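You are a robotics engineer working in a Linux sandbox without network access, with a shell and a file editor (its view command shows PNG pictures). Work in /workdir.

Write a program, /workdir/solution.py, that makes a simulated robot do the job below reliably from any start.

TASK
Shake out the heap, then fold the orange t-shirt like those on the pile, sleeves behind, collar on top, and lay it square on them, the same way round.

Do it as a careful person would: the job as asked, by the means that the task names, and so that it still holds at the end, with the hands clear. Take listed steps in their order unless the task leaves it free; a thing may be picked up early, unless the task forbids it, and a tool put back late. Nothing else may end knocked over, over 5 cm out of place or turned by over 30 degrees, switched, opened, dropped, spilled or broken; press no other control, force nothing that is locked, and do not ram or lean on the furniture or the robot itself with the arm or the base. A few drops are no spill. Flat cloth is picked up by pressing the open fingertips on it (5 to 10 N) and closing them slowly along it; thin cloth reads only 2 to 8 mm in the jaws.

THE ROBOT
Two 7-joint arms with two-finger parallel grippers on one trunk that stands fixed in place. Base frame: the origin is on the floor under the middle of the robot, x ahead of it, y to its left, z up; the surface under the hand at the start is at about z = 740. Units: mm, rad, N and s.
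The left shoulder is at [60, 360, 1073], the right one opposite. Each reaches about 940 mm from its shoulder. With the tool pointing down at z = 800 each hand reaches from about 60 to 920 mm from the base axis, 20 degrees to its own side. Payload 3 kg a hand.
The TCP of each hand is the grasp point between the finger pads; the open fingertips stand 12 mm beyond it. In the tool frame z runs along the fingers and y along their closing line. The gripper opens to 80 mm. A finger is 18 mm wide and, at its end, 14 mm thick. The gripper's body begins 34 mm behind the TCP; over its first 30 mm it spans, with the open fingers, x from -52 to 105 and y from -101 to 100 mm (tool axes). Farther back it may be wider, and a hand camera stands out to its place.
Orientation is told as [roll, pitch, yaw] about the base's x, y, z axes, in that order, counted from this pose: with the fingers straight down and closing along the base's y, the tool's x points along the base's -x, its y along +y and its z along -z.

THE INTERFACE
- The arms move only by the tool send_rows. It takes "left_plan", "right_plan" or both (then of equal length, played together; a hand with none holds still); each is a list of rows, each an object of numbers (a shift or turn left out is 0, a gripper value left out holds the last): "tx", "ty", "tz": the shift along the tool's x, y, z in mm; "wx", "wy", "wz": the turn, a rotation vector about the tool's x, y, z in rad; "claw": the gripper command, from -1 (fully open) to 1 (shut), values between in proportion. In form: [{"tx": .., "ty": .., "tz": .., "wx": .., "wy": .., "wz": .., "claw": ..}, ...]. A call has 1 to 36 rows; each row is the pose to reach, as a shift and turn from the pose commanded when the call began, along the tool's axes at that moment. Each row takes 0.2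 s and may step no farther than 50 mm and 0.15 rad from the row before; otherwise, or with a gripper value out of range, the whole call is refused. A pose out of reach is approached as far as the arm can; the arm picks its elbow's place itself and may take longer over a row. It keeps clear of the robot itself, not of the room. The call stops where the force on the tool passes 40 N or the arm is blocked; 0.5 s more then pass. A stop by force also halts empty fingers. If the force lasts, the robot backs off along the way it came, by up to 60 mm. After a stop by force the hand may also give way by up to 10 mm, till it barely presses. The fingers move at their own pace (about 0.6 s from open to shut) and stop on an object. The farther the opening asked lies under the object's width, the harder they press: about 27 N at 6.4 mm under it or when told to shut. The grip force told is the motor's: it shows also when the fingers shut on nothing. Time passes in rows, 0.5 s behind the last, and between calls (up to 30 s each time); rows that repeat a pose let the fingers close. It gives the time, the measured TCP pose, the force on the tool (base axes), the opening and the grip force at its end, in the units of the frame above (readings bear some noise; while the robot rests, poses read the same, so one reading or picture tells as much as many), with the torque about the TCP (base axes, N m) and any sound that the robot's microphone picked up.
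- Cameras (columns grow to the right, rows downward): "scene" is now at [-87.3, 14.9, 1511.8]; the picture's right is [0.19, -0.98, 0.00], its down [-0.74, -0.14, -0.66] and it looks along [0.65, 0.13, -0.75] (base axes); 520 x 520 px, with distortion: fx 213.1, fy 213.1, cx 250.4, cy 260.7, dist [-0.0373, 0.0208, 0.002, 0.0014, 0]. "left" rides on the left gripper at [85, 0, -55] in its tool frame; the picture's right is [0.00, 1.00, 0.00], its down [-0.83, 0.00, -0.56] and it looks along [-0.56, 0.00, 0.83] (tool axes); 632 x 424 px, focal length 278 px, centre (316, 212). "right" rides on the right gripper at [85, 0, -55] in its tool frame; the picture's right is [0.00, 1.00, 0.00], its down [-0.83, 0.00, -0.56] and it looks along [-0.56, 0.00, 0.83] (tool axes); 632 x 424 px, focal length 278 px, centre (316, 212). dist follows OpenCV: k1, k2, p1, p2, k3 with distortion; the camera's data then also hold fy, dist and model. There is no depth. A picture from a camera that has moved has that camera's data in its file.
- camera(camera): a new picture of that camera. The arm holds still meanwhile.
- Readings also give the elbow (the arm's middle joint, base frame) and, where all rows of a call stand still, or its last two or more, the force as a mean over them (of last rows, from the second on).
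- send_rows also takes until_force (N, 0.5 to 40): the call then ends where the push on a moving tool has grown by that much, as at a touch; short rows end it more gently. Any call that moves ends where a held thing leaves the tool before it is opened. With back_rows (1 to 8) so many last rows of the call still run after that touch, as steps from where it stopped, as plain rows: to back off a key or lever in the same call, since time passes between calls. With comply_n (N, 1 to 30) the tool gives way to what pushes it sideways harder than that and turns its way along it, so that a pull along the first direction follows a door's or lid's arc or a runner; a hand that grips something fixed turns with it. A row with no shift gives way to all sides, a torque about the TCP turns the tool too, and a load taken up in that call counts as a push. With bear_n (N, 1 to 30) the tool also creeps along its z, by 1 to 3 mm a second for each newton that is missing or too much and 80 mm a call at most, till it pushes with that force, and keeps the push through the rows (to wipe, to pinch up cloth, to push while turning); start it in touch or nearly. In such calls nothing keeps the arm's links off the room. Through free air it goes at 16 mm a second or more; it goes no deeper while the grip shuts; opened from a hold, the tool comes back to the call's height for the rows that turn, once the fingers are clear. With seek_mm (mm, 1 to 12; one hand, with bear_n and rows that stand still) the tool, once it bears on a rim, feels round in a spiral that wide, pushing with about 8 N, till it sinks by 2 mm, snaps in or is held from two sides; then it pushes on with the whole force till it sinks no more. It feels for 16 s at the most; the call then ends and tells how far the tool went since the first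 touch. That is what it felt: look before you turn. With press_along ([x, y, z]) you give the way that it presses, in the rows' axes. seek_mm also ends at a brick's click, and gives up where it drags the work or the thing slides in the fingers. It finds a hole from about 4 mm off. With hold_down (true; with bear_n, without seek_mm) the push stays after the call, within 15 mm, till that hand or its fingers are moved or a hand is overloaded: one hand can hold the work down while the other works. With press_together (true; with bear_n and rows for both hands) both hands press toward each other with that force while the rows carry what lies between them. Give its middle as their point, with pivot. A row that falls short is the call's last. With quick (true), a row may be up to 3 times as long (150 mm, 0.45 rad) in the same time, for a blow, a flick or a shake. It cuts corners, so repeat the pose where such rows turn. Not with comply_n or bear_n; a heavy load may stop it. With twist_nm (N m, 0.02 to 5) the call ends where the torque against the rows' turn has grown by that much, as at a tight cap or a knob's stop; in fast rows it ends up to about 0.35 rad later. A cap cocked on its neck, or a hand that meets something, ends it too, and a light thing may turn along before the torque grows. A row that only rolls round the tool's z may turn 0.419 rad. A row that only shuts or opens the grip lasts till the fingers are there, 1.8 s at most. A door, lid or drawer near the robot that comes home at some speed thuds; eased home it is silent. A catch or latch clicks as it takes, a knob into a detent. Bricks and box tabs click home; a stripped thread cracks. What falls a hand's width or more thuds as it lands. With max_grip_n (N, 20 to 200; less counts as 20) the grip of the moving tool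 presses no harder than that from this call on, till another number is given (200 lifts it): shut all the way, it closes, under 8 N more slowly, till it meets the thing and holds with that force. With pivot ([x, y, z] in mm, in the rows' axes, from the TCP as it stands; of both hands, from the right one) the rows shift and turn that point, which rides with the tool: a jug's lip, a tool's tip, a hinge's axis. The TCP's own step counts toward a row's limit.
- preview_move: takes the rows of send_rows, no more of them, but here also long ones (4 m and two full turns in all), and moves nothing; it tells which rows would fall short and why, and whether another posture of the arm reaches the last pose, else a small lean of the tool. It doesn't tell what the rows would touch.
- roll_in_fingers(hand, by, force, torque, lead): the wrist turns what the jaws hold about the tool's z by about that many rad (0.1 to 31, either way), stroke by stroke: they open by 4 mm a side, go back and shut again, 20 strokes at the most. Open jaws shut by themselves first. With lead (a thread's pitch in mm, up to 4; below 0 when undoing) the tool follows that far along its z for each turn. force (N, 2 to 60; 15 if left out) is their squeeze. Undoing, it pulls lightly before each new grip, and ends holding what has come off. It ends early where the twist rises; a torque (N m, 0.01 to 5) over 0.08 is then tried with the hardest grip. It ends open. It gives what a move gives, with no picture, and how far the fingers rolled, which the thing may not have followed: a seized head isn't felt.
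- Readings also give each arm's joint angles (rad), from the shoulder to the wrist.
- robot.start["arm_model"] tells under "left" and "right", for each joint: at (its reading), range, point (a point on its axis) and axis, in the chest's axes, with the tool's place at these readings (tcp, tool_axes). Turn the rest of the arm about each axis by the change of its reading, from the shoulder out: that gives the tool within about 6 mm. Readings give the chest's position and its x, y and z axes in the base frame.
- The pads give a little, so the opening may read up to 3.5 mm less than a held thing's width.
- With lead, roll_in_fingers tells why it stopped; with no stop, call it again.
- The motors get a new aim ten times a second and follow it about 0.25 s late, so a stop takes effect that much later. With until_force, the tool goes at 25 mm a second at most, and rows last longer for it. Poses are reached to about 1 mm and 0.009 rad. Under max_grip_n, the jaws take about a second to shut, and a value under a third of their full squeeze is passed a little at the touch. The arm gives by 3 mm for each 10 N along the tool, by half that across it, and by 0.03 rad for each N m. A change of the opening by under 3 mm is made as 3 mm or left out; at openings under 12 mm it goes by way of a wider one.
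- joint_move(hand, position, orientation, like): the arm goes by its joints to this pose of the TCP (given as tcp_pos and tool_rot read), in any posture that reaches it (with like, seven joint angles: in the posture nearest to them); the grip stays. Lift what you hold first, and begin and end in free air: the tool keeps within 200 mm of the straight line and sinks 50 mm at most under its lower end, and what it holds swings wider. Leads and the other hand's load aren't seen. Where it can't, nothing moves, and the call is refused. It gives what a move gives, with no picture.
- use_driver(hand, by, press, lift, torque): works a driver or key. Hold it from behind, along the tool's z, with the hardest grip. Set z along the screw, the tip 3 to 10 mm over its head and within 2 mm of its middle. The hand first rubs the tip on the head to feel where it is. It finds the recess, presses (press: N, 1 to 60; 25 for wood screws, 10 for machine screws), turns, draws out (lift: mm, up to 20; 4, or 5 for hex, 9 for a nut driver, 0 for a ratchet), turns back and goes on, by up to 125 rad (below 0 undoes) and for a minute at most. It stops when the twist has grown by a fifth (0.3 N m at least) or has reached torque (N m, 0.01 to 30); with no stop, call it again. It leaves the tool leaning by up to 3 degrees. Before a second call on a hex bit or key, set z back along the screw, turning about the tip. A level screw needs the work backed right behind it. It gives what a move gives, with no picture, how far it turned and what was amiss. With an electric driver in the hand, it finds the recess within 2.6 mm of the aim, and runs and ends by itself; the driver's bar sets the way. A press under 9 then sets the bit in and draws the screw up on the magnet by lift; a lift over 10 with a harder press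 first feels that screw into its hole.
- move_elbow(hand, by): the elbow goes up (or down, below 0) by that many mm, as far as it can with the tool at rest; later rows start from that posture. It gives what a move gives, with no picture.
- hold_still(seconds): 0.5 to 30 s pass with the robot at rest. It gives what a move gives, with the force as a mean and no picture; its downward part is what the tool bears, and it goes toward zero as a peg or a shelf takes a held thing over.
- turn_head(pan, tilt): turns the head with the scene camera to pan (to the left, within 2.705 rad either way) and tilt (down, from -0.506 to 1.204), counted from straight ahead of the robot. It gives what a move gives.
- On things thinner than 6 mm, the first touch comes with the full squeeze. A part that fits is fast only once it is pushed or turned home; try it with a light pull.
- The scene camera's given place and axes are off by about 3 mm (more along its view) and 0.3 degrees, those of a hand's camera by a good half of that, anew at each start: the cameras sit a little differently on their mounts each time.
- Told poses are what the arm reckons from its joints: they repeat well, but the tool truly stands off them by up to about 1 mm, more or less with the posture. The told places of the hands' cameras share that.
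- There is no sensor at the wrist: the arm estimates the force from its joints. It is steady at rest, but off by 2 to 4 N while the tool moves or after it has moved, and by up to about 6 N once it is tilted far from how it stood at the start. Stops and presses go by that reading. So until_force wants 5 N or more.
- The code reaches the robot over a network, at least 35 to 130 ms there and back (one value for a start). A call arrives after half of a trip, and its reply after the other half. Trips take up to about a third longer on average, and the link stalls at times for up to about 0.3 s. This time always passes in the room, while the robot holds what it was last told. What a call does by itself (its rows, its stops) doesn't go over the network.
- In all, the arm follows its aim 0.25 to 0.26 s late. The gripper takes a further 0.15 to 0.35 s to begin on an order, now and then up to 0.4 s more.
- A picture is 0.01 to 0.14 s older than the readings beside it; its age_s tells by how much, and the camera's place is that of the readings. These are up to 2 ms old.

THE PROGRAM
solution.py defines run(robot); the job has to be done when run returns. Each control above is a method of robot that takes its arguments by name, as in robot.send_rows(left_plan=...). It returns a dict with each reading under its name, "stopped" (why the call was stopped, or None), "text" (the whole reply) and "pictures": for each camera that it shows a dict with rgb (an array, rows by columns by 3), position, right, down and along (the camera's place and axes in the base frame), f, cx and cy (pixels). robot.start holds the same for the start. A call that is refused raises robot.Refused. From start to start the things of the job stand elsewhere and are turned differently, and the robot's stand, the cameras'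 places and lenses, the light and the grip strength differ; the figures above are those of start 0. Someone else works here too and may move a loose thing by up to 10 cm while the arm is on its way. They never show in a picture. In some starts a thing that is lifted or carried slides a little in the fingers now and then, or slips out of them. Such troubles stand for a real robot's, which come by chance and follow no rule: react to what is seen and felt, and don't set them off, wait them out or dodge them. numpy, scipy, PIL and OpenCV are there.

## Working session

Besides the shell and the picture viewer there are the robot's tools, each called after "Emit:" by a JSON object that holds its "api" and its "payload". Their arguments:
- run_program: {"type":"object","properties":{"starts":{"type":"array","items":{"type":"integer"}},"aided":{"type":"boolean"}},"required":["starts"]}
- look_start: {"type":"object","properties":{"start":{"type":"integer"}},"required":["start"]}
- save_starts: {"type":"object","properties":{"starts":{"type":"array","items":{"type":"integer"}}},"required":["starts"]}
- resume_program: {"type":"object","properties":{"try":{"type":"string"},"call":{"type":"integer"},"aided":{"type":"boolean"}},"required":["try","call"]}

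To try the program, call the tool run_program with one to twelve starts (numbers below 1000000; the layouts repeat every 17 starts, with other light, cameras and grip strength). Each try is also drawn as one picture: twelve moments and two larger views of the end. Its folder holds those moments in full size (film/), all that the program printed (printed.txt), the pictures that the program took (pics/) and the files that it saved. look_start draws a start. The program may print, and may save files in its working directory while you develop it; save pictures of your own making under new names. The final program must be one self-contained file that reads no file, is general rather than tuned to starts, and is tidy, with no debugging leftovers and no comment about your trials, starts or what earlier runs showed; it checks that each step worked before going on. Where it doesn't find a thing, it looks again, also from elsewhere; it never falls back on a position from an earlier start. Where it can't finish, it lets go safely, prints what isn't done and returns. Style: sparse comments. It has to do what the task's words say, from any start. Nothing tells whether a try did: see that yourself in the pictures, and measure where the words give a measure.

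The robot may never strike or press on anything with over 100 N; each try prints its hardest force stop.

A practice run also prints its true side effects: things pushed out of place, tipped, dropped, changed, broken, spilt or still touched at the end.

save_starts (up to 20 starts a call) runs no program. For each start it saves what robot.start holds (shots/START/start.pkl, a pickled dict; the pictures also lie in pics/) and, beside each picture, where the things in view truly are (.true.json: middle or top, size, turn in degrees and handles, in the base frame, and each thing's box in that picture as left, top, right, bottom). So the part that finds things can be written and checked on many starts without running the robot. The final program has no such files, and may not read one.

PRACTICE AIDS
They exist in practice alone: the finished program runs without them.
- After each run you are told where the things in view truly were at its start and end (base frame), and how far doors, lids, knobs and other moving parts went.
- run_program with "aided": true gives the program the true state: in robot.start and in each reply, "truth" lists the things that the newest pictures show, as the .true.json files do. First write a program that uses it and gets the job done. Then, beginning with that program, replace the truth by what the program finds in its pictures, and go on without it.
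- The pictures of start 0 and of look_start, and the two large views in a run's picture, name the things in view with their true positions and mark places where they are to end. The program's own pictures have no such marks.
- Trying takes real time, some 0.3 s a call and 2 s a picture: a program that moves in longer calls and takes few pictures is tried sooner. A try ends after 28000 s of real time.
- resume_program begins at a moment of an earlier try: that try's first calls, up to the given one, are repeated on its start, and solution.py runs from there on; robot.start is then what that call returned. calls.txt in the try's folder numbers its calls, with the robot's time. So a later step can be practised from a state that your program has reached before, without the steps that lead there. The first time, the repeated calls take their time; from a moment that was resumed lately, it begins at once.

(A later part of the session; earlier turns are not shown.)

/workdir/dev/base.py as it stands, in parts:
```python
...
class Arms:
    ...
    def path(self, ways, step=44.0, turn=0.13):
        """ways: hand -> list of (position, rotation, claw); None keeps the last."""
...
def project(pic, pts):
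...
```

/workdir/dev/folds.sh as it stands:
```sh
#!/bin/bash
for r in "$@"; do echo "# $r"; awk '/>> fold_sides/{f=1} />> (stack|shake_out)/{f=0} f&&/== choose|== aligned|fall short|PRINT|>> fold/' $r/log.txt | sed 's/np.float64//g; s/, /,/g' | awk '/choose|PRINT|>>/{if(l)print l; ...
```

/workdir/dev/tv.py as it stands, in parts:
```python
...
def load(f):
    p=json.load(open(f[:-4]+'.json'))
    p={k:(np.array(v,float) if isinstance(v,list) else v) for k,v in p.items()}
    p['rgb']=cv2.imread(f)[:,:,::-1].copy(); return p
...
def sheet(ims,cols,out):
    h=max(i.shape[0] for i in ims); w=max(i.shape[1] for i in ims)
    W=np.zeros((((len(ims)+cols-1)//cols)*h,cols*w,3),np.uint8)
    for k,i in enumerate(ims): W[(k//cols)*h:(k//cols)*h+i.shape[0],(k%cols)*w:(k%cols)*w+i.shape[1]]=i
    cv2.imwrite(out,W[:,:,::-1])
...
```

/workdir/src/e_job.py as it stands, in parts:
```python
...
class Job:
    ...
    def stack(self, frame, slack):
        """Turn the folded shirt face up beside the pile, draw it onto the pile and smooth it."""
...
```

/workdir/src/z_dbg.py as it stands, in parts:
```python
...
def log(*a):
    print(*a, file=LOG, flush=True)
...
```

View /workdir/v/b.png

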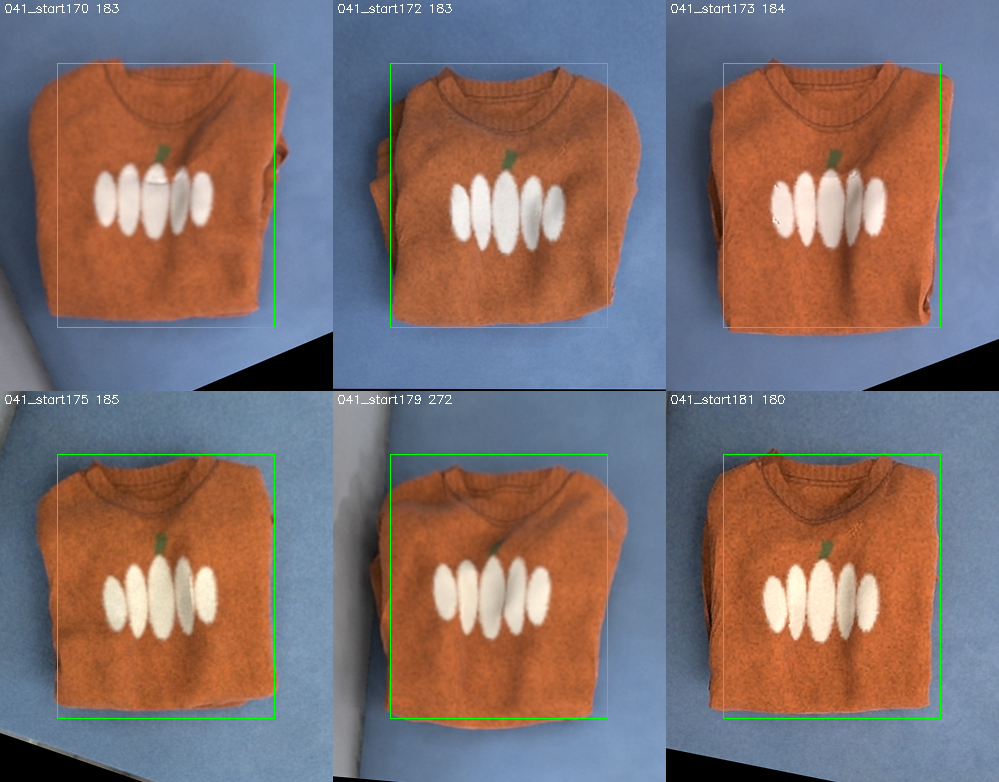

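View /workdir/v/a.png

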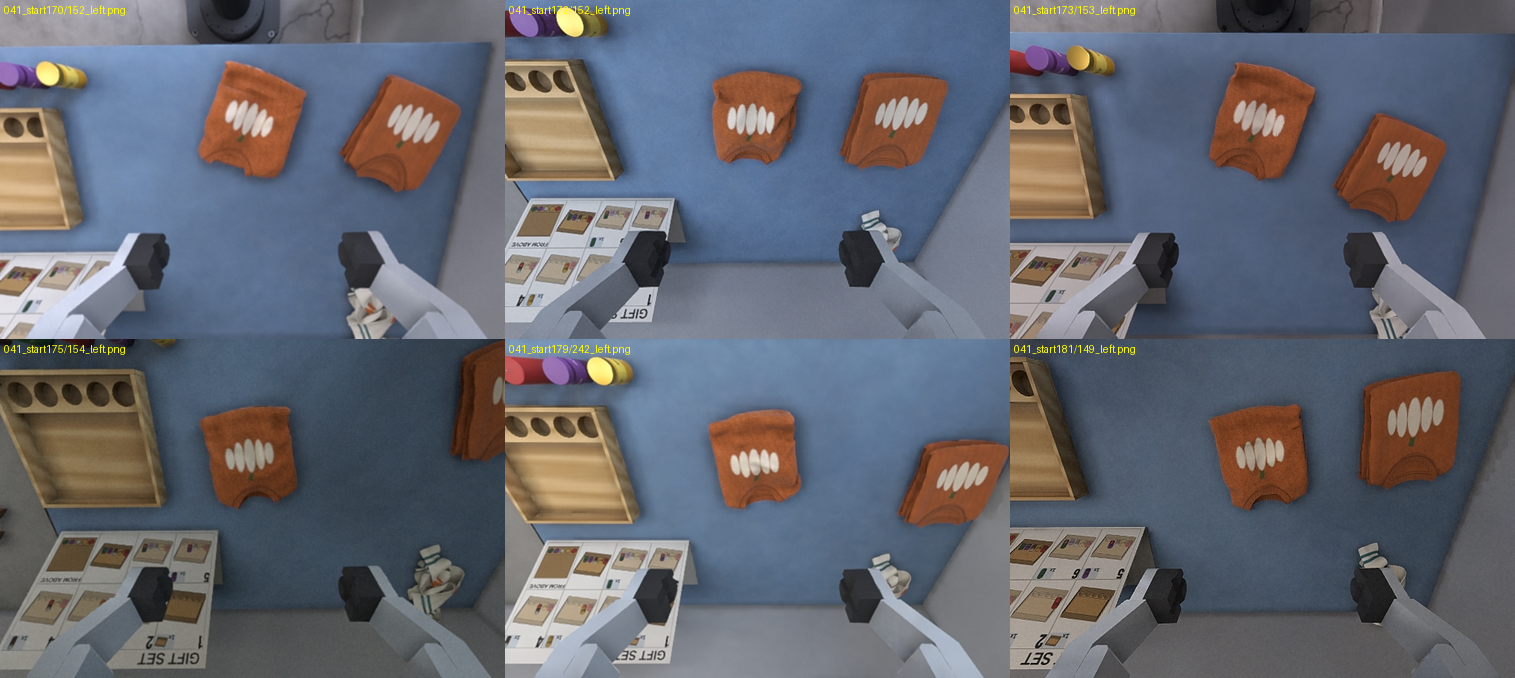

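```bash
cd /workdir; for s in 176 179 185; do echo "# $s"; grep -B12 -A3 -E "blocked" runs/041_start$s/log.txt | grep -v "PRINT" | sed 's/np.float64//g' | cut -c1-250 | head -24; done
```

```text
# 176
55 camera scene own [[846, 185, 744], [802, -132, 741], [488, -157, 741], [537, 272, 754]] neck [482, 57, 682] open 0.85 top 764.0
== newly_covered 0
56 send_rows  t=113.8 real=807 l:[820, 181, 789] y-0.09 p-0.15 w32.2 g0 Fz1 Ey397 q1.0 r:[527, 239, 789] y-0.09 p-0.16 w31.7 g0 Fz-2 Ey-134 q0.3 
57 send_rows {'until_force': 9.0} t=115.5 real=812 l:[820, 181, 760] y-0.09 p-0.15 w32.2 g0 Fz2 Ey394 q1.0 r:[526, 238, 761] y-0.08 p-0.15 w31.7 g0 Fz0 Ey-128 q0.2 
58 send_rows {'bear_n': 7.0} t=116.6 real=821 l:[821, 181, 756] y-0.09 p-0.15 w32.2 g0 Fz4 Ey392 q1.0 r:[528, 239, 756] y-0.08 p-0.15 w31.4 g0 Fz7 Ey-127 q0.2 
59 send_rows {'bear_n': 7.0, 'max_grip_n': 60} t=118.4 real=839 l:[821, 167, 756] y-0.08 p-0.16 w2.4 g43 Fz7 Ey383 q0.9 r:[527, 225, 756] y-0.09 p-0.15 w1.9 g43 Fz6 Ey-134 q0.2 
60 send_rows {'bear_n': 7.0} t=119.5 real=852 l:[821, 167, 756] y-0.08 p-0.16 w2.4 g43 Fz7 Ey383 q0.9 r:[527, 225, 756] y-0.09 p-0.15 w1.9 g43 Fz7 Ey-134 q0.2 
61 send_rows  t=120.6 real=862 l:[816, 152, 787] y-0.09 p-0.14 w2.4 g43 Fz0 Ey379 q1.0 r:[521, 202, 795] y-0.09 p-0.15 w1.9 g43 Fz-1 Ey-153 q0.2 
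62 send_rows  t=122.9 real=884 l:[807, 75, 766] y-0.09 p-0.15 w2.4 g43 Fz2 Ey323 q0.9 r:[508, 94, 772] y-0.09 p-0.15 w1.9 g43 Fz-2 Ey-195 q0.2 
63 send_rows  t=124.1 real=894 l:[807, 75, 766] y-0.09 p-0.15 w28.3 g0 Fz2 Ey323 q0.9 r:[508, 94, 772] y-0.09 p-0.15 w28.1 g0 Fz-2 Ey-195 q0.2 
64 send_rows  t=125.2 real=903 l:[804, 46, 849] y-0.09 p-0.15 w28.3 g0 Fz2 Ey313 q1.0 r:[505, 64, 849] y-0.09 p-0.15 w28.1 g0 Fz-1 Ey-232 q0.3 
65 send_rows  t=127.0 real=909 l:[804, 47, 940] y-0.09 p-0.15 w79.4 g0 Fz-1 Ey312 q1.0 r:[506, -184, 939] y-0.08 p-0.15 w79.9 g0 Fz-1 Ey-331 q0.2 
66 send_rows  t=128.9 real=911 l:[622, 185, 1008] y-0.04 p-0.07 w79.4 g0 Fz2 Ey501 q1.5 r:[468, -270, 1020] y-0.04 p-0.07 w79.9 g0 Fz-1 Ey-353 q0.1 stopped in row 7 (left hand): the arm was blocked; the commanded pose is now the measured one
>> let_go
67 send_rows  t=130.3 real=912 l:[620, 183, 1008] y-0.05 p-0.08 w44.4 g0 Fz1 Ey501 q1.5 r:[468, -270, 1019] y-0.04 p-0.07 w44.9 g0 Fz-1 Ey-353 q0.1 
68 move_elbow {'hand': 'left', 'by': 200} t=131.9 real=913 l:[620, 183, 1008] y-0.05 p-0.07 w44.4 g0 Fz2 Ey378 q1.0 r:[468, -270, 1019] y-0.04 p-0.07 w44.9 g0 Fz-0 Ey-353 q0.1 
# 179
56 camera scene own [[822, 208, 742], [826, -90, 742], [512, -174, 747], [513, 271, 753]] neck [480, 46, 677] open 0.86 top 764.0
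== newly_covered 0
57 send_rows  t=118.2 real=807 l:[803, 203, 789] y0.01 p-0.15 w32.1 g0 Fz2 Ey403 q0.8 r:[524, 234, 790] y0.01 p-0.15 w32.1 g0 Fz0 Ey-135 q0.2 
58 send_rows {'until_force': 9.0} t=120.0 real=813 l:[802, 203, 761] y0.01 p-0.15 w32.1 g0 Fz1 Ey401 q0.7 r:[524, 234, 760] y0.01 p-0.15 w32.1 g0 Fz1 Ey-130 q0.2 
59 send_rows {'bear_n': 7.0} t=121.1 real=822 l:[804, 203, 756] y0.01 p-0.15 w32.1 g0 Fz2 Ey399 q0.7 r:[524, 234, 756] y0.01 p-0.15 w32.1 g0 Fz3 Ey-130 q0.2 
60 send_rows {'bear_n': 7.0, 'max_grip_n': 60} t=122.9 real=838 l:[805, 189, 755] y0.01 p-0.16 w3.3 g4 Fz7 Ey390 q0.7 r:[525, 220, 756] y0.01 p-0.14 w1.8 g44 Fz5 Ey-137 q0.2 
61 send_rows {'bear_n': 7.0} t=124.1 real=850 l:[805, 189, 755] y0.01 p-0.16 w3.3 g6 Fz7 Ey390 q0.7 r:[525, 220, 756] y0.01 p-0.14 w1.8 g44 Fz6 Ey-136 q0.2 
62 send_rows  t=125.2 real=860 l:[802, 173, 787] y0.01 p-0.15 w3.3 g5 Fz-0 Ey383 q0.7 r:[523, 198, 797] y0.01 p-0.15 w1.8 g44 Fz1 Ey-154 q0.2 
63 send_rows  t=127.4 real=880 l:[800, 99, 766] y0.01 p-0.15 w3.3 g5 Fz0 Ey334 q0.7 r:[521, 86, 772] y0.01 p-0.16 w1.8 g44 Fz1 Ey-197 q0.2 
64 send_rows  t=128.5 real=891 l:[800, 100, 766] y0.01 p-0.15 w28.2 g0 Fz-0 Ey334 q0.7 r:[521, 86, 772] y0.02 p-0.15 w27.9 g0 Fz1 Ey-197 q0.2 
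65 send_rows  t=130.4 real=904 l:[800, 71, 850] y0.01 p-0.15 w28.2 g0 Fz-1 Ey321 q0.8 r:[520, 57, 850] y0.02 p-0.15 w27.9 g0 Fz0 Ey-234 q0.2 
66 send_rows  t=133.0 real=907 l:[800, 72, 940] y0.01 p-0.15 w79.8 g0 Fz1 Ey325 q0.8 r:[520, -157, 940] y0.01 p-0.16 w79.8 g0 Fz1 Ey-325 q0.2 
67 send_rows  t=136.3 real=910 l:[533, 261, 1039] y0.00 p-0.03 w79.8 g0 Fz0 Ey475 q2.0 r:[452, -310, 1057] y0.00 p-0.03 w79.8 g0 Fz0 Ey-360 q0.1 stopped in row 10 (left hand): the arm was blocked (forearm on something outside); the commanded pose is 
>> let_go
68 send_rows  t=138.4 real=911 l:[532, 261, 1039] y0.00 p-0.03 w44.7 g0 Fz0 Ey476 q2.0 r:[452, -310, 1057] y0.00 p-0.03 w45.0 g0 Fz0 Ey-360 q0.1 
69 move_elbow {'hand': 'left', 'by': 200} t=140.2 real=913 l:[532, 260, 1040] y0.00 p-0.03 w44.7 g0 Fz-0 Ey379 q2.7 r:[452, -310, 1057] y0.00 p-0.03 w45.0 g0 Fz1 Ey-360 q0.1 
# 185
56 camera scene own [[823, 181, 748], [819, -120, 741], [489, -171, 739], [514, 248, 754]] neck [480, 19, 672] open 0.82 top 764.0
== newly_covered 0
57 send_rows  t=119.2 real=905 l:[803, 173, 790] y0.00 p-0.15 w31.6 g0 Fz2 Ey379 q0.7 r:[524, 209, 790] y0.00 p-0.15 w32.0 g0 Fz-2 Ey-157 q0.3 
58 send_rows {'until_force': 9.0} t=121.0 real=913 l:[804, 173, 760] y0.00 p-0.15 w31.6 g0 Fz3 Ey374 q0.7 r:[525, 208, 760] y0.00 p-0.15 w32.0 g0 Fz-1 Ey-152 q0.3 
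59 send_rows {'bear_n': 7.0} t=122.2 real=923 l:[804, 173, 756] y0.00 p-0.15 w31.6 g0 Fz4 Ey373 q0.7 r:[527, 209, 756] y0.00 p-0.15 w32.0 g1 Fz7 Ey-151 q0.3 
60 send_rows {'bear_n': 7.0, 'max_grip_n': 60} t=124.0 real=943 l:[804, 159, 756] y0.00 p-0.14 w2.7 g27 Fz5 Ey363 q0.7 r:[528, 195, 756] y0.00 p-0.15 w2.0 g27 Fz6 Ey-157 q0.3 
61 send_rows {'bear_n': 7.0} t=125.3 real=955 l:[804, 159, 755] y0.00 p-0.14 w2.7 g27 Fz7 Ey364 q0.7 r:[527, 195, 756] y0.00 p-0.15 w2.0 g27 Fz6 Ey-157 q0.3 
62 send_rows  t=126.4 real=966 l:[803, 145, 786] y0.00 p-0.15 w2.7 g27 Fz1 Ey361 q0.7 r:[524, 171, 796] y0.01 p-0.14 w2.0 g27 Fz-0 Ey-177 q0.3 
63 send_rows  t=128.7 real=985 l:[801, 75, 767] y0.00 p-0.15 w2.7 g27 Fz2 Ey307 q0.6 r:[520, 62, 772] y0.00 p-0.15 w2.0 g27 Fz-2 Ey-220 q0.3 
64 send_rows  t=129.9 real=994 l:[801, 75, 766] y0.00 p-0.15 w27.5 g0 Fz1 Ey307 q0.6 r:[520, 61, 772] y0.00 p-0.15 w28.1 g0 Fz-2 Ey-220 q0.3 
65 send_rows  t=131.2 real=1003 l:[800, 47, 850] y0.00 p-0.15 w27.7 g0 Fz2 Ey298 q0.7 r:[520, 33, 850] y0.00 p-0.15 w28.1 g0 Fz-2 Ey-258 q0.4 
66 send_rows  t=133.2 real=1007 l:[800, 47, 939] y0.00 p-0.15 w80.1 g0 Fz0 Ey298 q0.7 r:[520, -184, 939] y0.00 p-0.15 w79.6 g0 Fz-2 Ey-330 q0.4 
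67 send_rows  t=137.1 real=1010 l:[510, 272, 1047] y-0.01 p-0.02 w80.1 g0 Fz1 Ey478 q2.1 r:[447, -324, 1068] y-0.00 p-0.02 w79.6 g0 Fz-2 Ey-340 q0.2 stopped in row 10 (left hand): the arm was blocked (forearm on something outside); the commanded pose
>> let_go
68 send_rows  t=138.3 real=1011 l:[510, 272, 1047] y-0.01 p-0.02 w45.1 g0 Fz1 Ey478 q2.1 r:[447, -324, 1068] y-0.00 p-0.02 w44.5 g0 Fz-2 Ey-340 q0.2 
69 move_elbow {'hand': 'left', 'by': 200} t=139.5 real=1013 l:[510, 272, 1047] y-0.01 p-0.02 w45.1 g0 Fz0 Ey436 q2.4 r:[447, -324, 1068] y-0.00 p-0.02 w44.5 g0 Fz-2 Ey-340 q0.2 
```

```bash
cd /workdir; N=16 dev/folds.sh runs/041_start{174,178,183,186}; for s in 174 183; do grep -B6 -A2 "passed its limit" runs/041_start$s/log.txt | cut -c1-250 | head -12; done
```

```text
# runs/041_start174
>> fold_sides
== aligned (([841,3],(0.022)),'ends',[-359,0],{1: [161,161,160,160,161,161,160,160,160,161,161,198,208,215,223,232,230,188,0,0],-1: [161,161,160,160,161,161,161,160,160,161,161,160,176,185,199,209,216,190,0,0]})
== choose {'left': ([811,155],[0.29,-0.15],13),'right': ([532,178],[0.02,-0.15],121)}
== aligned (([843,5],(0.027)),'ends',[-369,0],{1: [83,82,86,89,93,96,98,99,99,100,101,101,101,100,103,103,110,106,0,0],-1: [161,161,160,159,161,160,162,161,161,160,162,161,173,184,197,209,217,192,0,0]})
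== choose {'right': ([820,-149],[0.03,-0.15],96),'left': ([522,-166],[0.03,-0.3],18)}
== aligned (([847,1],(0.011)),'ends',[-375,0],{1: [82,80,86,90,93,95,99,99,102,102,100,100,100,101,101,103,107,103,-86,0],-1: [84,86,90,94,95,95,95,95,97,96,96,98,98,97,99,111,107,111,96,0]})
PRINT starting over: a side did not fold straight

# runs/041_start178
>> fold_sides
== aligned (([823,17],(0.025)),'ends',[-416,0],{1: [155,156,156,157,157,158,158,159,159,160,160,205,211,222,232,233,199,176,146,49],-1: [159,157,154,156,155,157,158,159,159,160,162,205,221,228,242,237,201,180,150,97]})
== choose {'left': ([792,163],[0.03,0.0],19),'right': ([493,195],[0.03,-0.15],100)}
== aligned (([829,17],(0.025)),'ends',[-421,0],{1: [97,99,100,102,103,103,104,102,103,103,102,102,101,101,104,106,107,107,106,48],-1: [160,157,155,156,156,157,157,158,160,161,161,202,215,227,236,244,209,187,162,112]})
PRINT starting over: a side did not fold straight

# runs/041_start183
>> fold_sides
== aligned (([745,-30],(0.013)),'ends',[-427,0],{1: [162,162,160,160,161,161,161,161,162,162,164,170,187,219,231,231,204,182,150,110],-1: [162,160,160,162,161,161,161,163,162,162,164,208,219,231,245,247,222,194,158,114]})
== choose {'left': ([716,123],[0.01,0.0],21),'right': ([417,151],[0.01,-0.15],29)}
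== aligned (([754,-27],(0.018)),'ends',[-436,0],{1: [90,93,95,95,98,98,98,99,99,97,98,98,96,97,97,100,100,100,101,99],-1: [162,162,161,161,161,162,162,161,163,163,162,164,214,227,239,251,232,206,176,129]})
== choose {'right': ([730,-181],[0.02,-0.15],92),'left': ([413,-207],[0.02,-0.3],15)}
== aligned (([756,-29],(0.022)),'ends',[-435,0],{1: [91,94,96,96,97,97,98,98,99,99,97,98,96,97,97,100,100,100,99,97],-1: [83,85,86,88,89,91,90,92,92,93,93,94,94,97,103,109,114,100,99,99]})
PRINT starting over: a side did not fold straight

# runs/041_start186
>> fold_sides
== aligned (([787,-1],(-0.04)),'ends',[-413,0],{1: [164,161,160,159,158,158,157,156,157,156,156,199,204,213,220,220,181,164,117,58],-1: [155,156,159,159,160,161,164,165,165,166,177,192,209,211,212,203,189,162,121,82]})
== choose {'left': ([766,155],[-0.04,-0.15],14),'right': ([469,191],[-0.04,-0.15],36)}
== aligned (([791,2],(-0.033)),'ends',[-414,0],{1: [93,94,97,99,100,99,101,100,99,99,100,99,99,102,103,105,106,107,107,60],-1: [157,156,157,160,160,161,164,164,165,168,170,191,204,212,211,205,192,169,129,88]})
PRINT starting over: a side did not fold straight
>> fold_sides
== aligned (([799,-26],(0.012)),'ends',[-419,0],{1: [160,156,156,156,159,159,159,159,160,160,160,204,211,217,203,193,180,166,136,86],-1: [158,156,156,158,157,157,159,159,160,160,160,168,173,181,187,193,194,170,124,86]})
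== choose {'left': ([770,125],[0.01,-0.15],28),'right': ([472,136],[0.01,-0.15],82)}
== aligned (([803,-26],(0.016)),'ends',[-422,0],{1: [95,95,96,96,98,99,99,99,98,98,98,99,97,97,99,100,100,102,105,95],-1: [159,157,156,156,158,157,159,159,161,160,160,166,173,179,187,190,194,176,135,91]})
== choose {'right': ([778,-177],[0.02,-0.15],48),'left': ([481,-196],[0.02,-0.3],38)}
== aligned (([810,-28],(0.016)),'ends',[-428,0],{1: [96,94,95,97,97,97,98,98,98,99,99,97,98,98,98,101,101,101,104,104],-1: [90,88,92,97,99,101,102,104,106,109,111,113,114,116,122,121,123,127,129,108]})
== choose {'left': ([487,-145],[0.02,-0.3],73)}
== aligned (([806,-28],(0.057)),'ends',[-426,0],{1: [93,94,95,96,98,99,100,99,100,99,98,98,98,98,99,100,99,100,102,98],-1: [91,93,93,98,99,100,101,103,106,109,112,113,116,119,122,119,125,130,131,98]})
== choose {'left': ([488,-155],[0.06,-0.3],73)}
== aligned (([799,-26],(0.133)),'ends',[-422,0],{1: [92,92,95,98,98,99,100,100,99,99,98,98,98,96,99,100,100,101,102,89],-1: [92,94,95,98,99,100,99,101,103,106,109,111,115,118,119,119,126,130,131,94]})
PRINT starting over: a side did not fold straight
114 send_rows  t=239.8 real=1435 l:[634, 223, 890] y-2.14 p0.00 w45.1 g0 Fz-2 Ey348 q0.3 r:[624, -140, 891] y1.54 p-0.00 w45.1 g0 Fz-0 Ey-296 q0.1 
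115 camera scene own [[645, 189, 794], [662, 42, 749], [650, -141, 747], [594, -67, 770]] neck [631, -76, 742] open 0.25 top 805.0
== newly_covered 0
116 send_rows  t=241.4 real=1441 l:[634, 223, 790] y-2.13 p0.00 w45.1 g0 Fz-0 Ey346 q0.2 r:[622, -141, 791] y1.54 p-0.00 w45.1 g0 Fz1 Ey-281 q0.1 
117 send_rows {'until_force': 9.0} t=243.2 real=1458 l:[633, 224, 761] y-2.13 p0.00 w45.1 g0 Fz-1 Ey344 q0.2 r:[623, -142, 760] y1.54 p0.00 w45.1 g0 Fz2 Ey-276 q0.1 
118 send_rows {'bear_n': 7.0} t=244.4 real=1471 l:[634, 224, 753] y-2.13 p0.00 w44.8 g0 Fz5 Ey343 q0.2 r:[622, -141, 757] y1.54 p0.00 w45.1 g0 Fz4 Ey-275 q0.1 
119 send_rows {'bear_n': 7.0, 'max_grip_n': 60} t=246.6 real=1497 l:[634, 224, 753] y-2.14 p0.00 w19.8 g0 Fz-1 Ey343 q0.2 r:[623, -141, 757] y1.54 p0.00 w20.2 g1 Fz3 Ey-275 q0.1 stopped in row 3 (left hand): the force on the tool passed its limit at 
120 send_rows {'bear_n': 7.0} t=248.2 real=1517 l:[635, 224, 753] y-2.14 p0.00 w3.8 g44 Fz6 Ey343 q0.2 r:[624, -141, 757] y1.54 p0.00 w3.8 g44 Fz7 Ey-275 q0.1 
121 send_rows  t=251.4 real=1551 l:[600, 187, 1251] y-1.88 p-0.00 w3.8 g44 Fz-0 Ey335 q0.3 r:[603, -178, 1252] y1.57 p-0.00 w3.8 g44 Fz-0 Ey-330 q0.1 
120 send_rows {'bear_n': 7.0, 'max_grip_n': 60} t=238.1 real=1418 l:[590, 124, 755] y-1.56 p-0.00 w3.2 g33 Fz5 Ey266 q0.1 r:[440, -340, 1080] y0.00 p0.00 w79.7 g0 Fz-0 Ey-363 q0.0 
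121 send_rows {'bear_n': 7.0} t=239.2 real=1426 l:[590, 124, 755] y-1.56 p-0.00 w3.2 g33 Fz7 Ey266 q0.1 r:[440, -340, 1080] y0.00 p0.00 w79.7 g0 Fz-0 Ey-363 q0.0 
122 send_rows  t=241.0 real=1442 l:[589, 124, 1001] y-1.57 p0.00 w3.2 g33 Fz-1 Ey311 q0.1 r:[441, -340, 1080] y0.00 p0.00 w79.7 g0 Fz0 Ey-363 q0.0 
>> trail
== layout (([773, -50], 0.1), 'edge', 346.0, 'wall', 538.0)
123 send_rows  t=242.0 real=1449 l:[589, 124, 1001] y-1.57 p0.00 w3.2 g33 Fz-1 Ey311 q0.1 r:[440, -340, 1080] y0.00 p0.00 w79.7 g0 Fz1 Ey-363 q0.0 
124 send_rows  t=246.4 real=1483 l:[507, -194, 1153] y-1.22 p0.00 w3.2 g34 Fz-0 Ey189 q0.3 r:[440, -340, 1077] y-0.01 p0.01 w79.7 g0 Fz-1 Ey-362 q0.0 stopped in row 19 (right hand): the force on the tool passed its limit at 40 N (the readings are fro
PRINT trying again: stopped in row 19 (right hand): the force on the tool passed its limit at 40 N (the readings are from after the stop); the commanded pose is now the measured one
>> let_go
125 send_rows  t=247.8 real=1495 l:[507, -194, 1154] y-1.22 p0.00 w3.2 g33 Fz-1 Ey189 q0.3 r:[440, -340, 1077] y-0.01 p0.01 w44.6 g0 Fz-0 Ey-362 q0.0 
```

```bash
cd /workdir; cat dev/sum.sh; for s in 170 172 173 174 175 176 178 179 181 183 185 186; do echo "# $s"; awk '/t=[0-9]/{match($0,/t=[0-9.]+/); t=substr($0,RSTART+2,RLENGTH-2)} /^>> (spread|turn_over|fetch|fold_|stack|draw|trail)/{printf "%s@%d ", $2, t} /== lies_ready/{printf "[ready %s] ", $3} /^PRINT/{printf "<%s> ", substr($0,7,50)}' runs/041_start$s/log.txt | sed 's/spread_by_//g'; echo; done
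```

```text
#!/bin/bash
# short view of a log: sum.sh folder [from] [to]
grep -v "camera scene\|newly_cov\|== layout\|every row is in reach" $1/log.txt | awk '/send_rows|move_elbow|joint_move/ { if ($0 !~ /stopped|short|reach/) next } {print}' | sed -e 's/real=[0-9]* //' -e 's/send_rows//' -e 's/np.float64//g' -e 's/; the commanded.*//' -e 's/, /,/g' | cut -c1-${W:-260} | sed -n "${2:-1},${3:-999}p"
# 170
tips@17 [ready False] hem@63 [ready True] fold_sides@107 fold_in_half@165 stack@195 draw@232 <setback the shirt does not lie square on the pile> 
# 172
tips@15 [ready False] hem@66 [ready True] fold_sides@109 fold_in_half@166 stack@197 draw@234 <setback the shirt does not lie square on the pile> 
# 173
tips@14 [ready False] hem@62 [ready True] fold_sides@101 fold_in_half@161 stack@198 draw@239 <done> 
# 174
tips@16 [ready False] hem@76 [ready True] fold_sides@119 <starting over: a side did not fold straight> tips@186 fetch@186 trail@213 tips@234 tips@274 hem@323 [ready False] tips@370 <dev: time is up> 
# 175
tips@18 [ready False] hem@68 [ready True] fold_sides@112 fold_in_half@171 stack@200 draw@240 <done> 
# 176
tips@15 [ready False] hem@66 [ready True] fold_sides@106 <starting over: stopped in row 7 (left hand): the a> hem@140 fetch@140 trail@162 tips@179 tips@223 [ready False] hem@265 [ready False] tips@314 [ready False] hem@355 <dev: time is up> 
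# 178
tips@15 [ready False] hem@68 [ready True] fold_sides@107 <starting over: a side did not fold straight> tips@146 hem@192 turn_over@238 hem@290 [ready False] tips@338 [ready False] hem@376 <dev: time is up> 
# 179
tips@17 [ready False] hem@68 [ready True] fold_sides@109 <starting over: stopped in row 10 (left hand): the > hem@151 fetch@151 trail@168 tips@185 [ready False] hem@231 [ready True] fold_sides@278 fold_in_half@334 stack@362 draw@403 <setback the shirt does not lie square on the pile> 
# 181
tips@14 [ready False] hem@64 [ready True] fold_sides@102 fold_in_half@160 stack@188 draw@228 <setback the shirt does not lie square on the pile> 
# 183
tips@17 [ready False] hem@65 [ready True] fold_sides@103 <starting over: a side did not fold straight> tips@172 hem@223 fetch@223 trail@241 <trying again: stopped in row 19 (right hand): the > trail@247 tips@263 tips@303 hem@345 tips@393 <dev: time is up> 
# 185
tips@13 [ready False] hem@68 [ready True] fold_sides@110 <starting over: stopped in row 10 (left hand): the > hem@151 fetch@151 trail@174 tips@190 tips@236 [ready False] hem@284 [ready False] tips@330 tips@380 <dev: time is up> 
# 186
tips@14 [ready False] hem@62 [ready True] fold_sides@104 <starting over: a side did not fold straight> tips@142 hem@190 [ready True] fold_sides@234 <starting over: a side did not fold straight> tips@361 <dev: time is up> 
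```

```bash
cd /workdir; W=200 dev/sum.sh runs/041_start176 | awk '/>> let_go/{f=1} f' | grep -v "move_elbow" | head -60; W=200 dev/sum.sh runs/041_start174 | awk '/>> let_go/{f=1} f' | head -30
```

```text
>> let_go
>> shake_out
75 camera left own [[837,70,775],[803,-131,741],[488,-157,741],[515,118,761]] neck [482,59,683] open 0.66 top 775.0
== hems (1,[([474,-1],(3.072))])
>> spread_by_hem
>> fetch
== choose {'left': ([821,85],[-1.3,-0.15],125)}
>> trail
94 camera left own [[684,216,769],[712,85,743],[626,-145,750],[600,-26,774]] neck [624,-18,744] open 0.28 top 814.0
== hems (0,[])
>> spread_by_tips
== choose {'left': ([659,243],[-1.71,0.0],45),'right': ([605,-133],[1.43,0.0],36)}
101  {'bear_n': 7.0,'max_grip_n': 60} t=197.4 l:[659,243,755] y-1.71 p-0.00 w6.7 g2 Fz3 Ey341 q0.2 r:[606,-132,757] y1.43 p-0.01 w7.0 g1 Fz1 Ey-276 q0.1 stopped in row 5 (right hand): the held thing l
113 camera left own [[499,254,755],[692,101,758],[499,-175,741],[816,112,747]] neck [690,-107,742] open 0.6 top 783.0
== hems (0,[])
>> spread_by_tips
== choose {'left': ([798,107],[-2.17,0.0],133),'right': ([640,-124],[0.97,0.0],56)}
120  {'bear_n': 7.0,'max_grip_n': 60} t=237.3 l:[799,107,755] y-2.17 p0.00 w7.0 g2 Fz2 Ey282 q0.3 r:[641,-122,755] y0.97 p-0.01 w8.4 g1 Fz-1 Ey-281 q0.1 stopped in row 5 (right hand): the held thing l
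123  {'until_force': 5} t=244.9 l:[616,197,1252] y-1.67 p-0.00 w3.8 g43 Fz-0 Ey337 q0.4 r:[586,-111,1251] y1.47 p-0.00 w2.6 g43 Fz-2 Ey-319 q0.3 stopped in row 7 (left hand): the force on the tool cha
133 camera left own [[827,177,742],[736,-72,741],[631,-156,747],[543,197,752]] neck [534,-59,759] open 0.7 top 774.0
== hems (4,[([827,31],(-0.105)),([828,29],(-0.14)),([827,34],(-0.07))])
== aligned (([838,86],(0.337)),'ends',[-389,2],{1: [117,122,127,130,133,135,136,139,142,145,196,222,221,178,150,116,62,10,-28,-74],-1: [52,92,125,152,164,171,160,141,136,134,145,164,180,187,183,171,15
== lies_ready False
>> spread_by_hem
== choose {'left': ([807,169],[-1.68,0.0],56),'right': ([779,-95],[1.46,0.0],140)}
153 camera left own [[835,166,741],[757,-97,741],[581,-81,748],[510,209,743]] neck [475,-42,720] open 0.73 top 772.0
== hems (9,[([828,15],(-0.07)),([829,14],(-0.105)),([830,18],(-0.035))])
== aligned (([831,22],(0.04)),'ends',[-362,-2],{1: [152,153,152,150,149,146,145,142,140,139,172,185,192,200,207,200,166,-1,0,0],-1: [146,158,149,144,145,146,146,147,150,151,152,158,159,160,161,159,146
== lies_ready False
>> spread_by_tips
== choose {'left': ([517,195],[-1.53,0.0],45),'right': ([531,-125],[1.61,0.0],40)}
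163  {'until_force': 5} t=335.0 l:[620,221,1253] y-1.67 p-0.01 w3.6 g42 Fz0 Ey338 q0.2 r:[586,-137,1253] y1.47 p-0.00 w3.8 g42 Fz-2 Ey-323 q0.1 stopped in row 9 (left hand): the force on the tool chan
172 camera left own [[844,169,742],[851,-119,750],[585,-150,741],[524,233,747]] neck [493,-21,731] open 0.8 top 770.0
== hems (7,[([846,18],(0.035)),([846,21],(0.07)),([847,16],(0.0))])
== aligned (([846,19],(0.044)),'ends',[-378,0],{1: [154,156,157,158,157,158,159,158,159,160,158,159,206,219,238,235,125,62,0,0],-1: [155,156,157,158,157,158,158,159,158,159,160,159,164,164,161,156,153
== lies_ready False
>> spread_by_hem
== choose {'left': ([821,152],[-1.52,0.0],75),'right': ([835,-116],[1.09,-0.15],88)}
PRINT dev: time is up
>> let_go
>> shake_out
94 camera left own [[831,44,769],[822,-30,766],[505,-99,757],[505,47,773]] neck [482,-9,676] open 0.48 top 785.0
== hems (0,[])
>> spread_by_tips
>> fetch
   preview {'r': [1.3,-0.3]} right hand would fall short: row 1,2,3 (row 1: the arm would meet the other arm; short by 85.0 mm and 0.244 rad; another posture of the arm reaches the last pose)
   preview {'r': [1.04,-0.3]} right hand would fall short: row 1,2,3 (row 1: the arm would meet the other arm; short by 85.0 mm and 0.192 rad; another posture of the arm reaches the last pose)
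   preview {'r': [1.3,-0.42]} right hand would fall short: row 1,2,3 (row 1: the arm would meet the other arm; short by 47.0 mm and 0.14 rad; another posture of the arm reaches the last pose)
   preview {'r': [1.04,-0.42]} right hand would fall short: row 1,3 (row 1: the arm would meet the other arm; short by 48.0 mm and 0.105 rad; another posture of the arm reaches the last pose)
   preview {'r': [0.77,-0.3]} right hand would fall short: row 1,2,3 (row 1: the arm would meet the other arm; short by 85.0 mm and 0.157 rad; another posture of the arm reaches the last pose)
   preview {'r': [0.77,-0.42]} right hand would fall short: row 1,3 (row 1: the arm would meet the other arm; short by 49.0 mm and 0.087 rad; another posture of the arm reaches the last pose)
   preview {'r': [0.5,-0.3]} right hand would fall short: row 1,2,3 (row 1: the arm would meet the other arm; short by 85.0 mm and 0.105 rad; another posture of the arm reaches the last pose)
   preview {'r': [0.5,-0.15]} right hand would fall short: row 1,2,3 (row 1: the arm would meet the other arm; short by 109.0 mm and 0.122 rad; another posture of the arm reaches the last pose)
   preview {'r': [0.5,-0.42]} right hand would fall short: row 1,3 (row 1: the arm would meet the other arm; short by 85.0 mm and 0.122 rad; another posture of the arm reaches the last pose)
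   preview {'r': [0.24,-0.3]} right hand would fall short: row 1,2,3 (row 1: the arm would meet the other arm; short by 152.0 mm and 0.122 rad; another posture of the arm reaches the last pose)
   preview {'r': [0.24,-0.15]} right hand would fall short: row 1,2,3 (row 1: the arm would meet the other arm; short by 109.0 mm and 0.07 rad; another posture of the arm reaches the last pose)
   preview {'r': [2.64,0.3]} right hand would fall short: row 1,2,3 (row 1: the arm would meet the other arm; short by 229.0 mm and 1.257 rad; another posture of the arm reaches the last pose)
   preview {'r': [2.9,0.3]} right hand would fall short: row 1,2,3 (row 1: the arm would meet the other arm; short by 222.0 mm and 1.344 rad; another posture of the arm reaches the last pose)
   preview {'r': [2.64,0.42]} right hand would fall short: row 1,2,3 (row 1: the arm would meet the other arm; short by 244.0 mm and 1.326 rad; another posture of the arm reaches the last pose)
   preview {'r': [2.9,0.42]} right hand would fall short: row 1,2,3 (row 1: the arm would meet the other arm; short by 235.0 mm and 1.414 rad; another posture of the arm reaches the last pose)
   preview {'r': [0.24,-0.42]} right hand would fall short: row 1,2,3 (row 1: the arm would meet the other arm; short by 148.0 mm and 0.14 rad; another posture of the arm reaches the last pose)
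   preview {'r': [-0.03,-0.3]} right hand would fall short: row 1,2,3 (row 1: the arm would meet the other arm; short by 172.0 mm and 0.105 rad; another posture of the arm reaches the last pose)
== choose {'left': ([819,43],[-1.3,-0.3],73)}
>> trail
112 camera left own [[645,189,794],[662,42,749],[650,-141,747],[594,-67,770]] neck [631,-76,742] open 0.25 top 805.0
== hems (0,[])
>> spread_by_tips
== choose {'left': ([634,224],[-2.13,0.0],18),'right': ([623,-141],[1.54,0.0],33)}
119  {'bear_n': 7.0,'max_grip_n': 60} t=246.6 l:[634,224,753] y-2.14 p0.00 w19.8 g0 Fz-1 Ey343 q0.2 r:[623,-141,757] y1.54 p0.00 w20.2 g1 Fz3 Ey-275 q0.1 stopped in row 3 (left hand): the force on the
```

```bash
cd /workdir; cat dev/lays.py | head -30; for s in 174 176 178 183 185 186; do ls runs/041_start$s/pics/*left.png | wc -l; done; python3 dev/tv.py v/a.png 8 0.33 300,1000,-350,350 $(for s in 174 176 178 183 185 186; do ls runs/041_start$s/pics/*left.png | tail -8; done)
```

```text
# pictures after each lay by the hem, with what came next
import sys,glob,re
for run in sys.argv[1:]:
    fs=sorted(glob.glob(run+'/pics/*left.png'))[1:]; n=0; state=None; ready=None
    for l in open(run+'/log.txt'):
        if ' camera left' in l[:20]: n+=1
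        if 'lies_ready' in l: ready=l.split()[-1]
        if l.startswith('>>'):
            name=l.split()[1]
            if state=='spread_by_hem' and name not in('let_go','fetch'): print(fs[n-1],name,ready)
            state=name; ready=None
17
16
16
18
16
19
```

View /workdir/v/a.png

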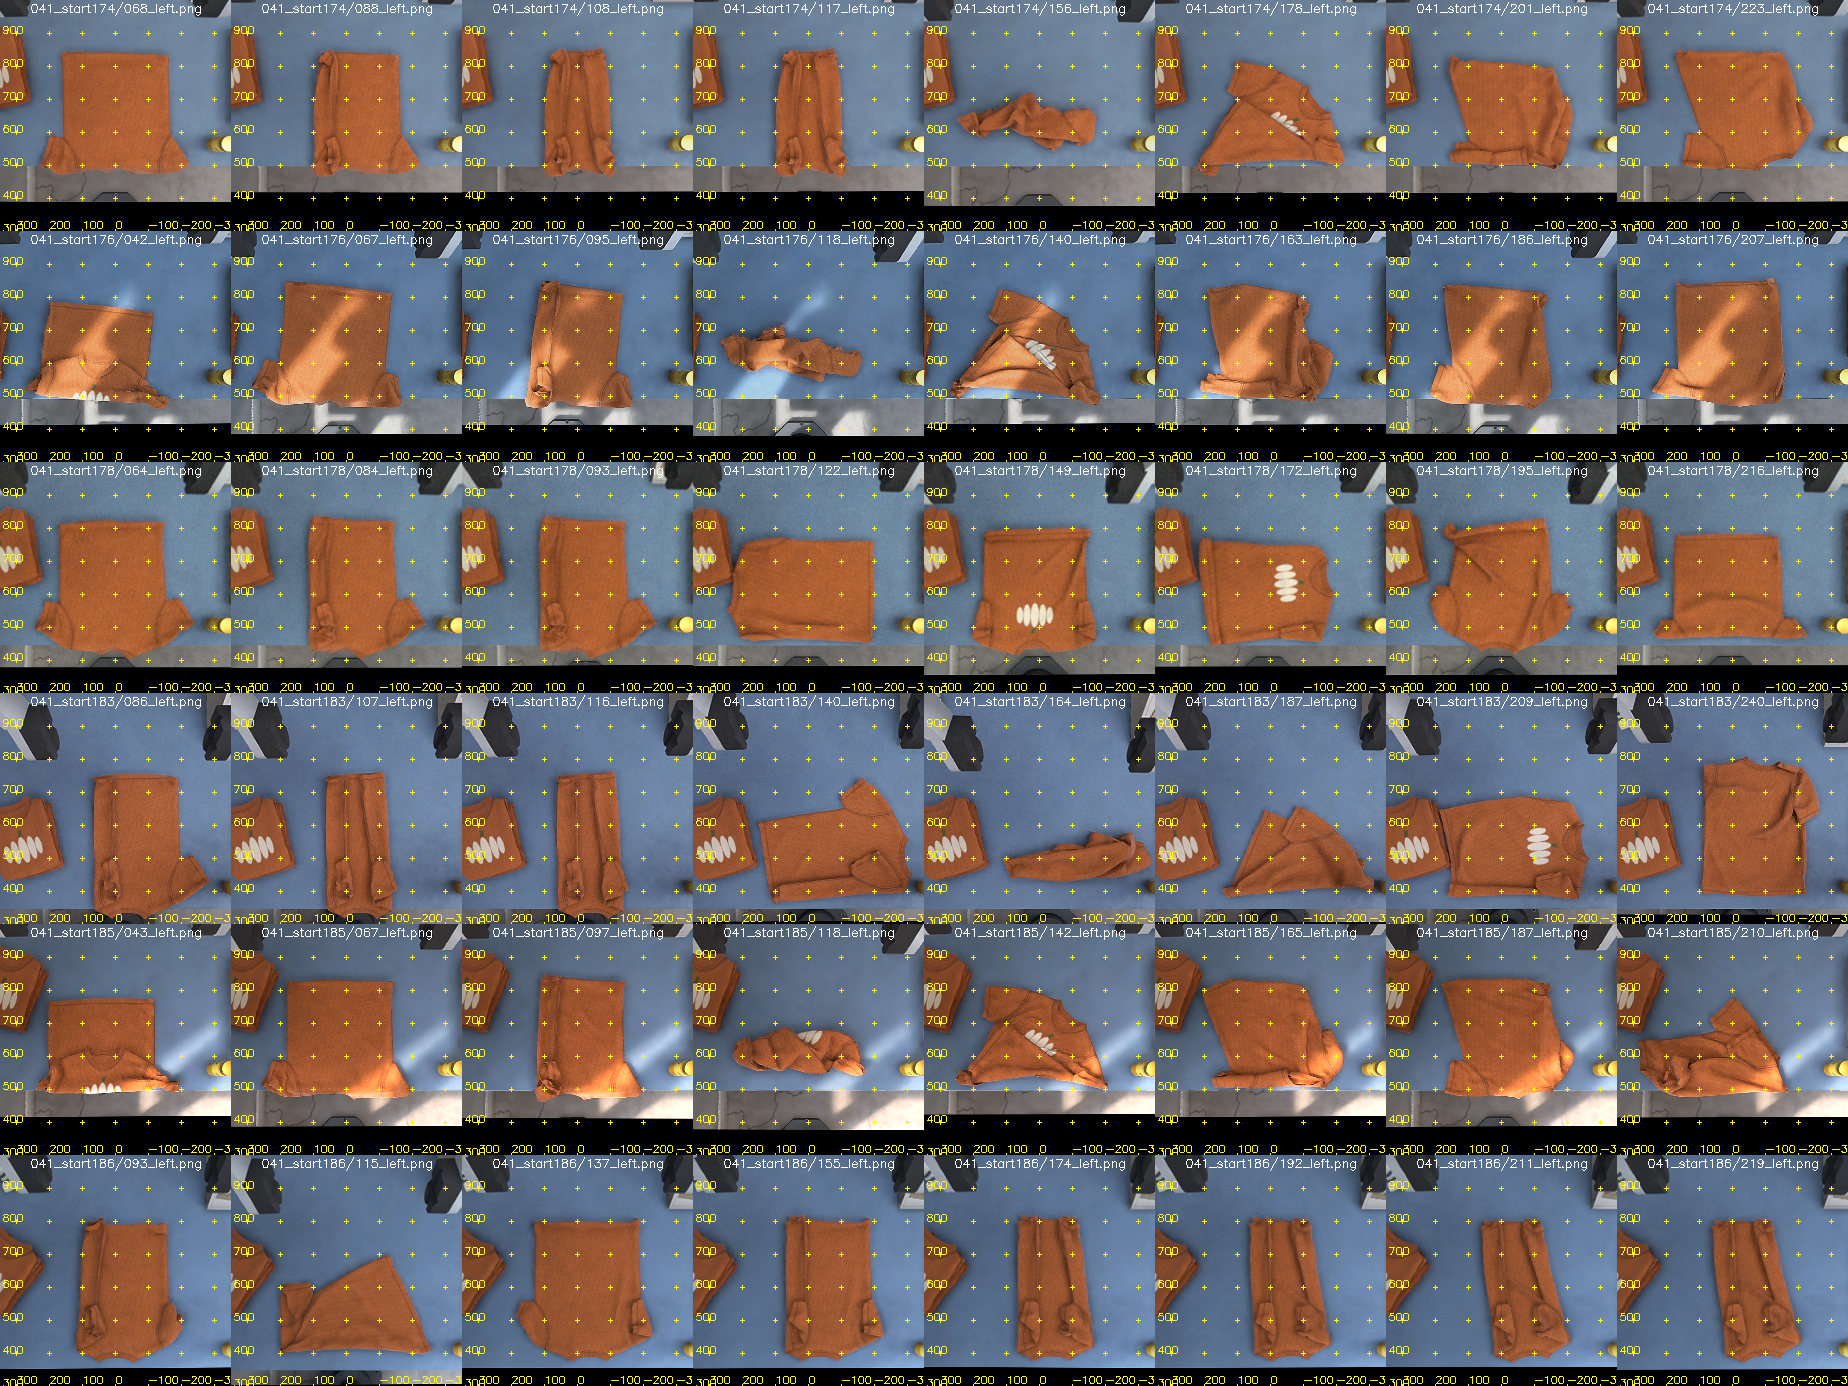

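```bash
cd /workdir; cat > dev/pk.py <<'EOF'
# strip, face-down package, face-up package, final: for each run
import sys,glob,re,numpy as np,cv2
sys.path.insert(0,'/workdir/dev')
from tv import load,sheet
from base import project
import fin
def crop(f,x,y,a,z,s=0.95,hu=150,hv=140):
    p=load(f)
    U,V=np.meshgrid(np.arange(hu,-hu,-1/s),np.arange(hv,-hv,-1/s),indexing='ij')
    W=np.stack([x+U*np.cos(a)-V*np.sin(a),y+U*np.sin(a)+V*np.cos(a),np.full_like(U,z)],-1)
    uv=project(p,W).astype(np.float32)
    im=cv2.remap(p['rgb'],uv[...,0],uv[...,1],cv2.INTER_CUBIC)
    im=np.ascontiguousarray(np.clip(im*(150/np.percentile(im,75)),0,255).astype(np.uint8))
    q=lambda u,v:(int((hv-v)*s),int((hu-u)*s))
    cv2.rectangle(im,q(114.5,94.5),q(-114.5,-94.5),(0,255,0),1)
    cv2.putText(im,f.split('/')[-3][4:]+' '+f.split('/')[-1][:3],(4,12),0,0.4,(255,255,255))
    return im
ims=[]
for run in sys.argv[3:]:
    fs=sorted(glob.glob(run+'/pics/*left.png'))[1:]; n=0; row=[]; pile=None
    for l in open(run+'/log.txt'):
        l=l.replace('np.float64','')
        if ' camera left' in l[:20]: n+=1
        v=[float(x) for x in re.findall(r'-?\d+\.?\d*',l)]
        if l.startswith('== folded'): row.append(crop(fs[n-1],v[0],v[1],v[2],758))
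        if l.startswith('== measure_pile') and v: pile=v
        if l.startswith('== on_pile'):
            c=re.search(r"'pile', \[\[(\d+), (\d+), 77",l) or re.search(r"\[(\d+), (\d+), 77\d\]",l.split("'true'")[0])
            x,y=(float(c[1]),float(c[2])) if c else pile[:2]
            row.append(crop(fs[n-1],x,y,pile[2],798)); ims+=row[-3:]; row=[]
sheet(ims,int(sys.argv[2]),sys.argv[1])
EOF
python3 dev/pk.py v/a.png 6 runs/041_start{170,172,173,175,179,181}
```

```text
(no output)
```

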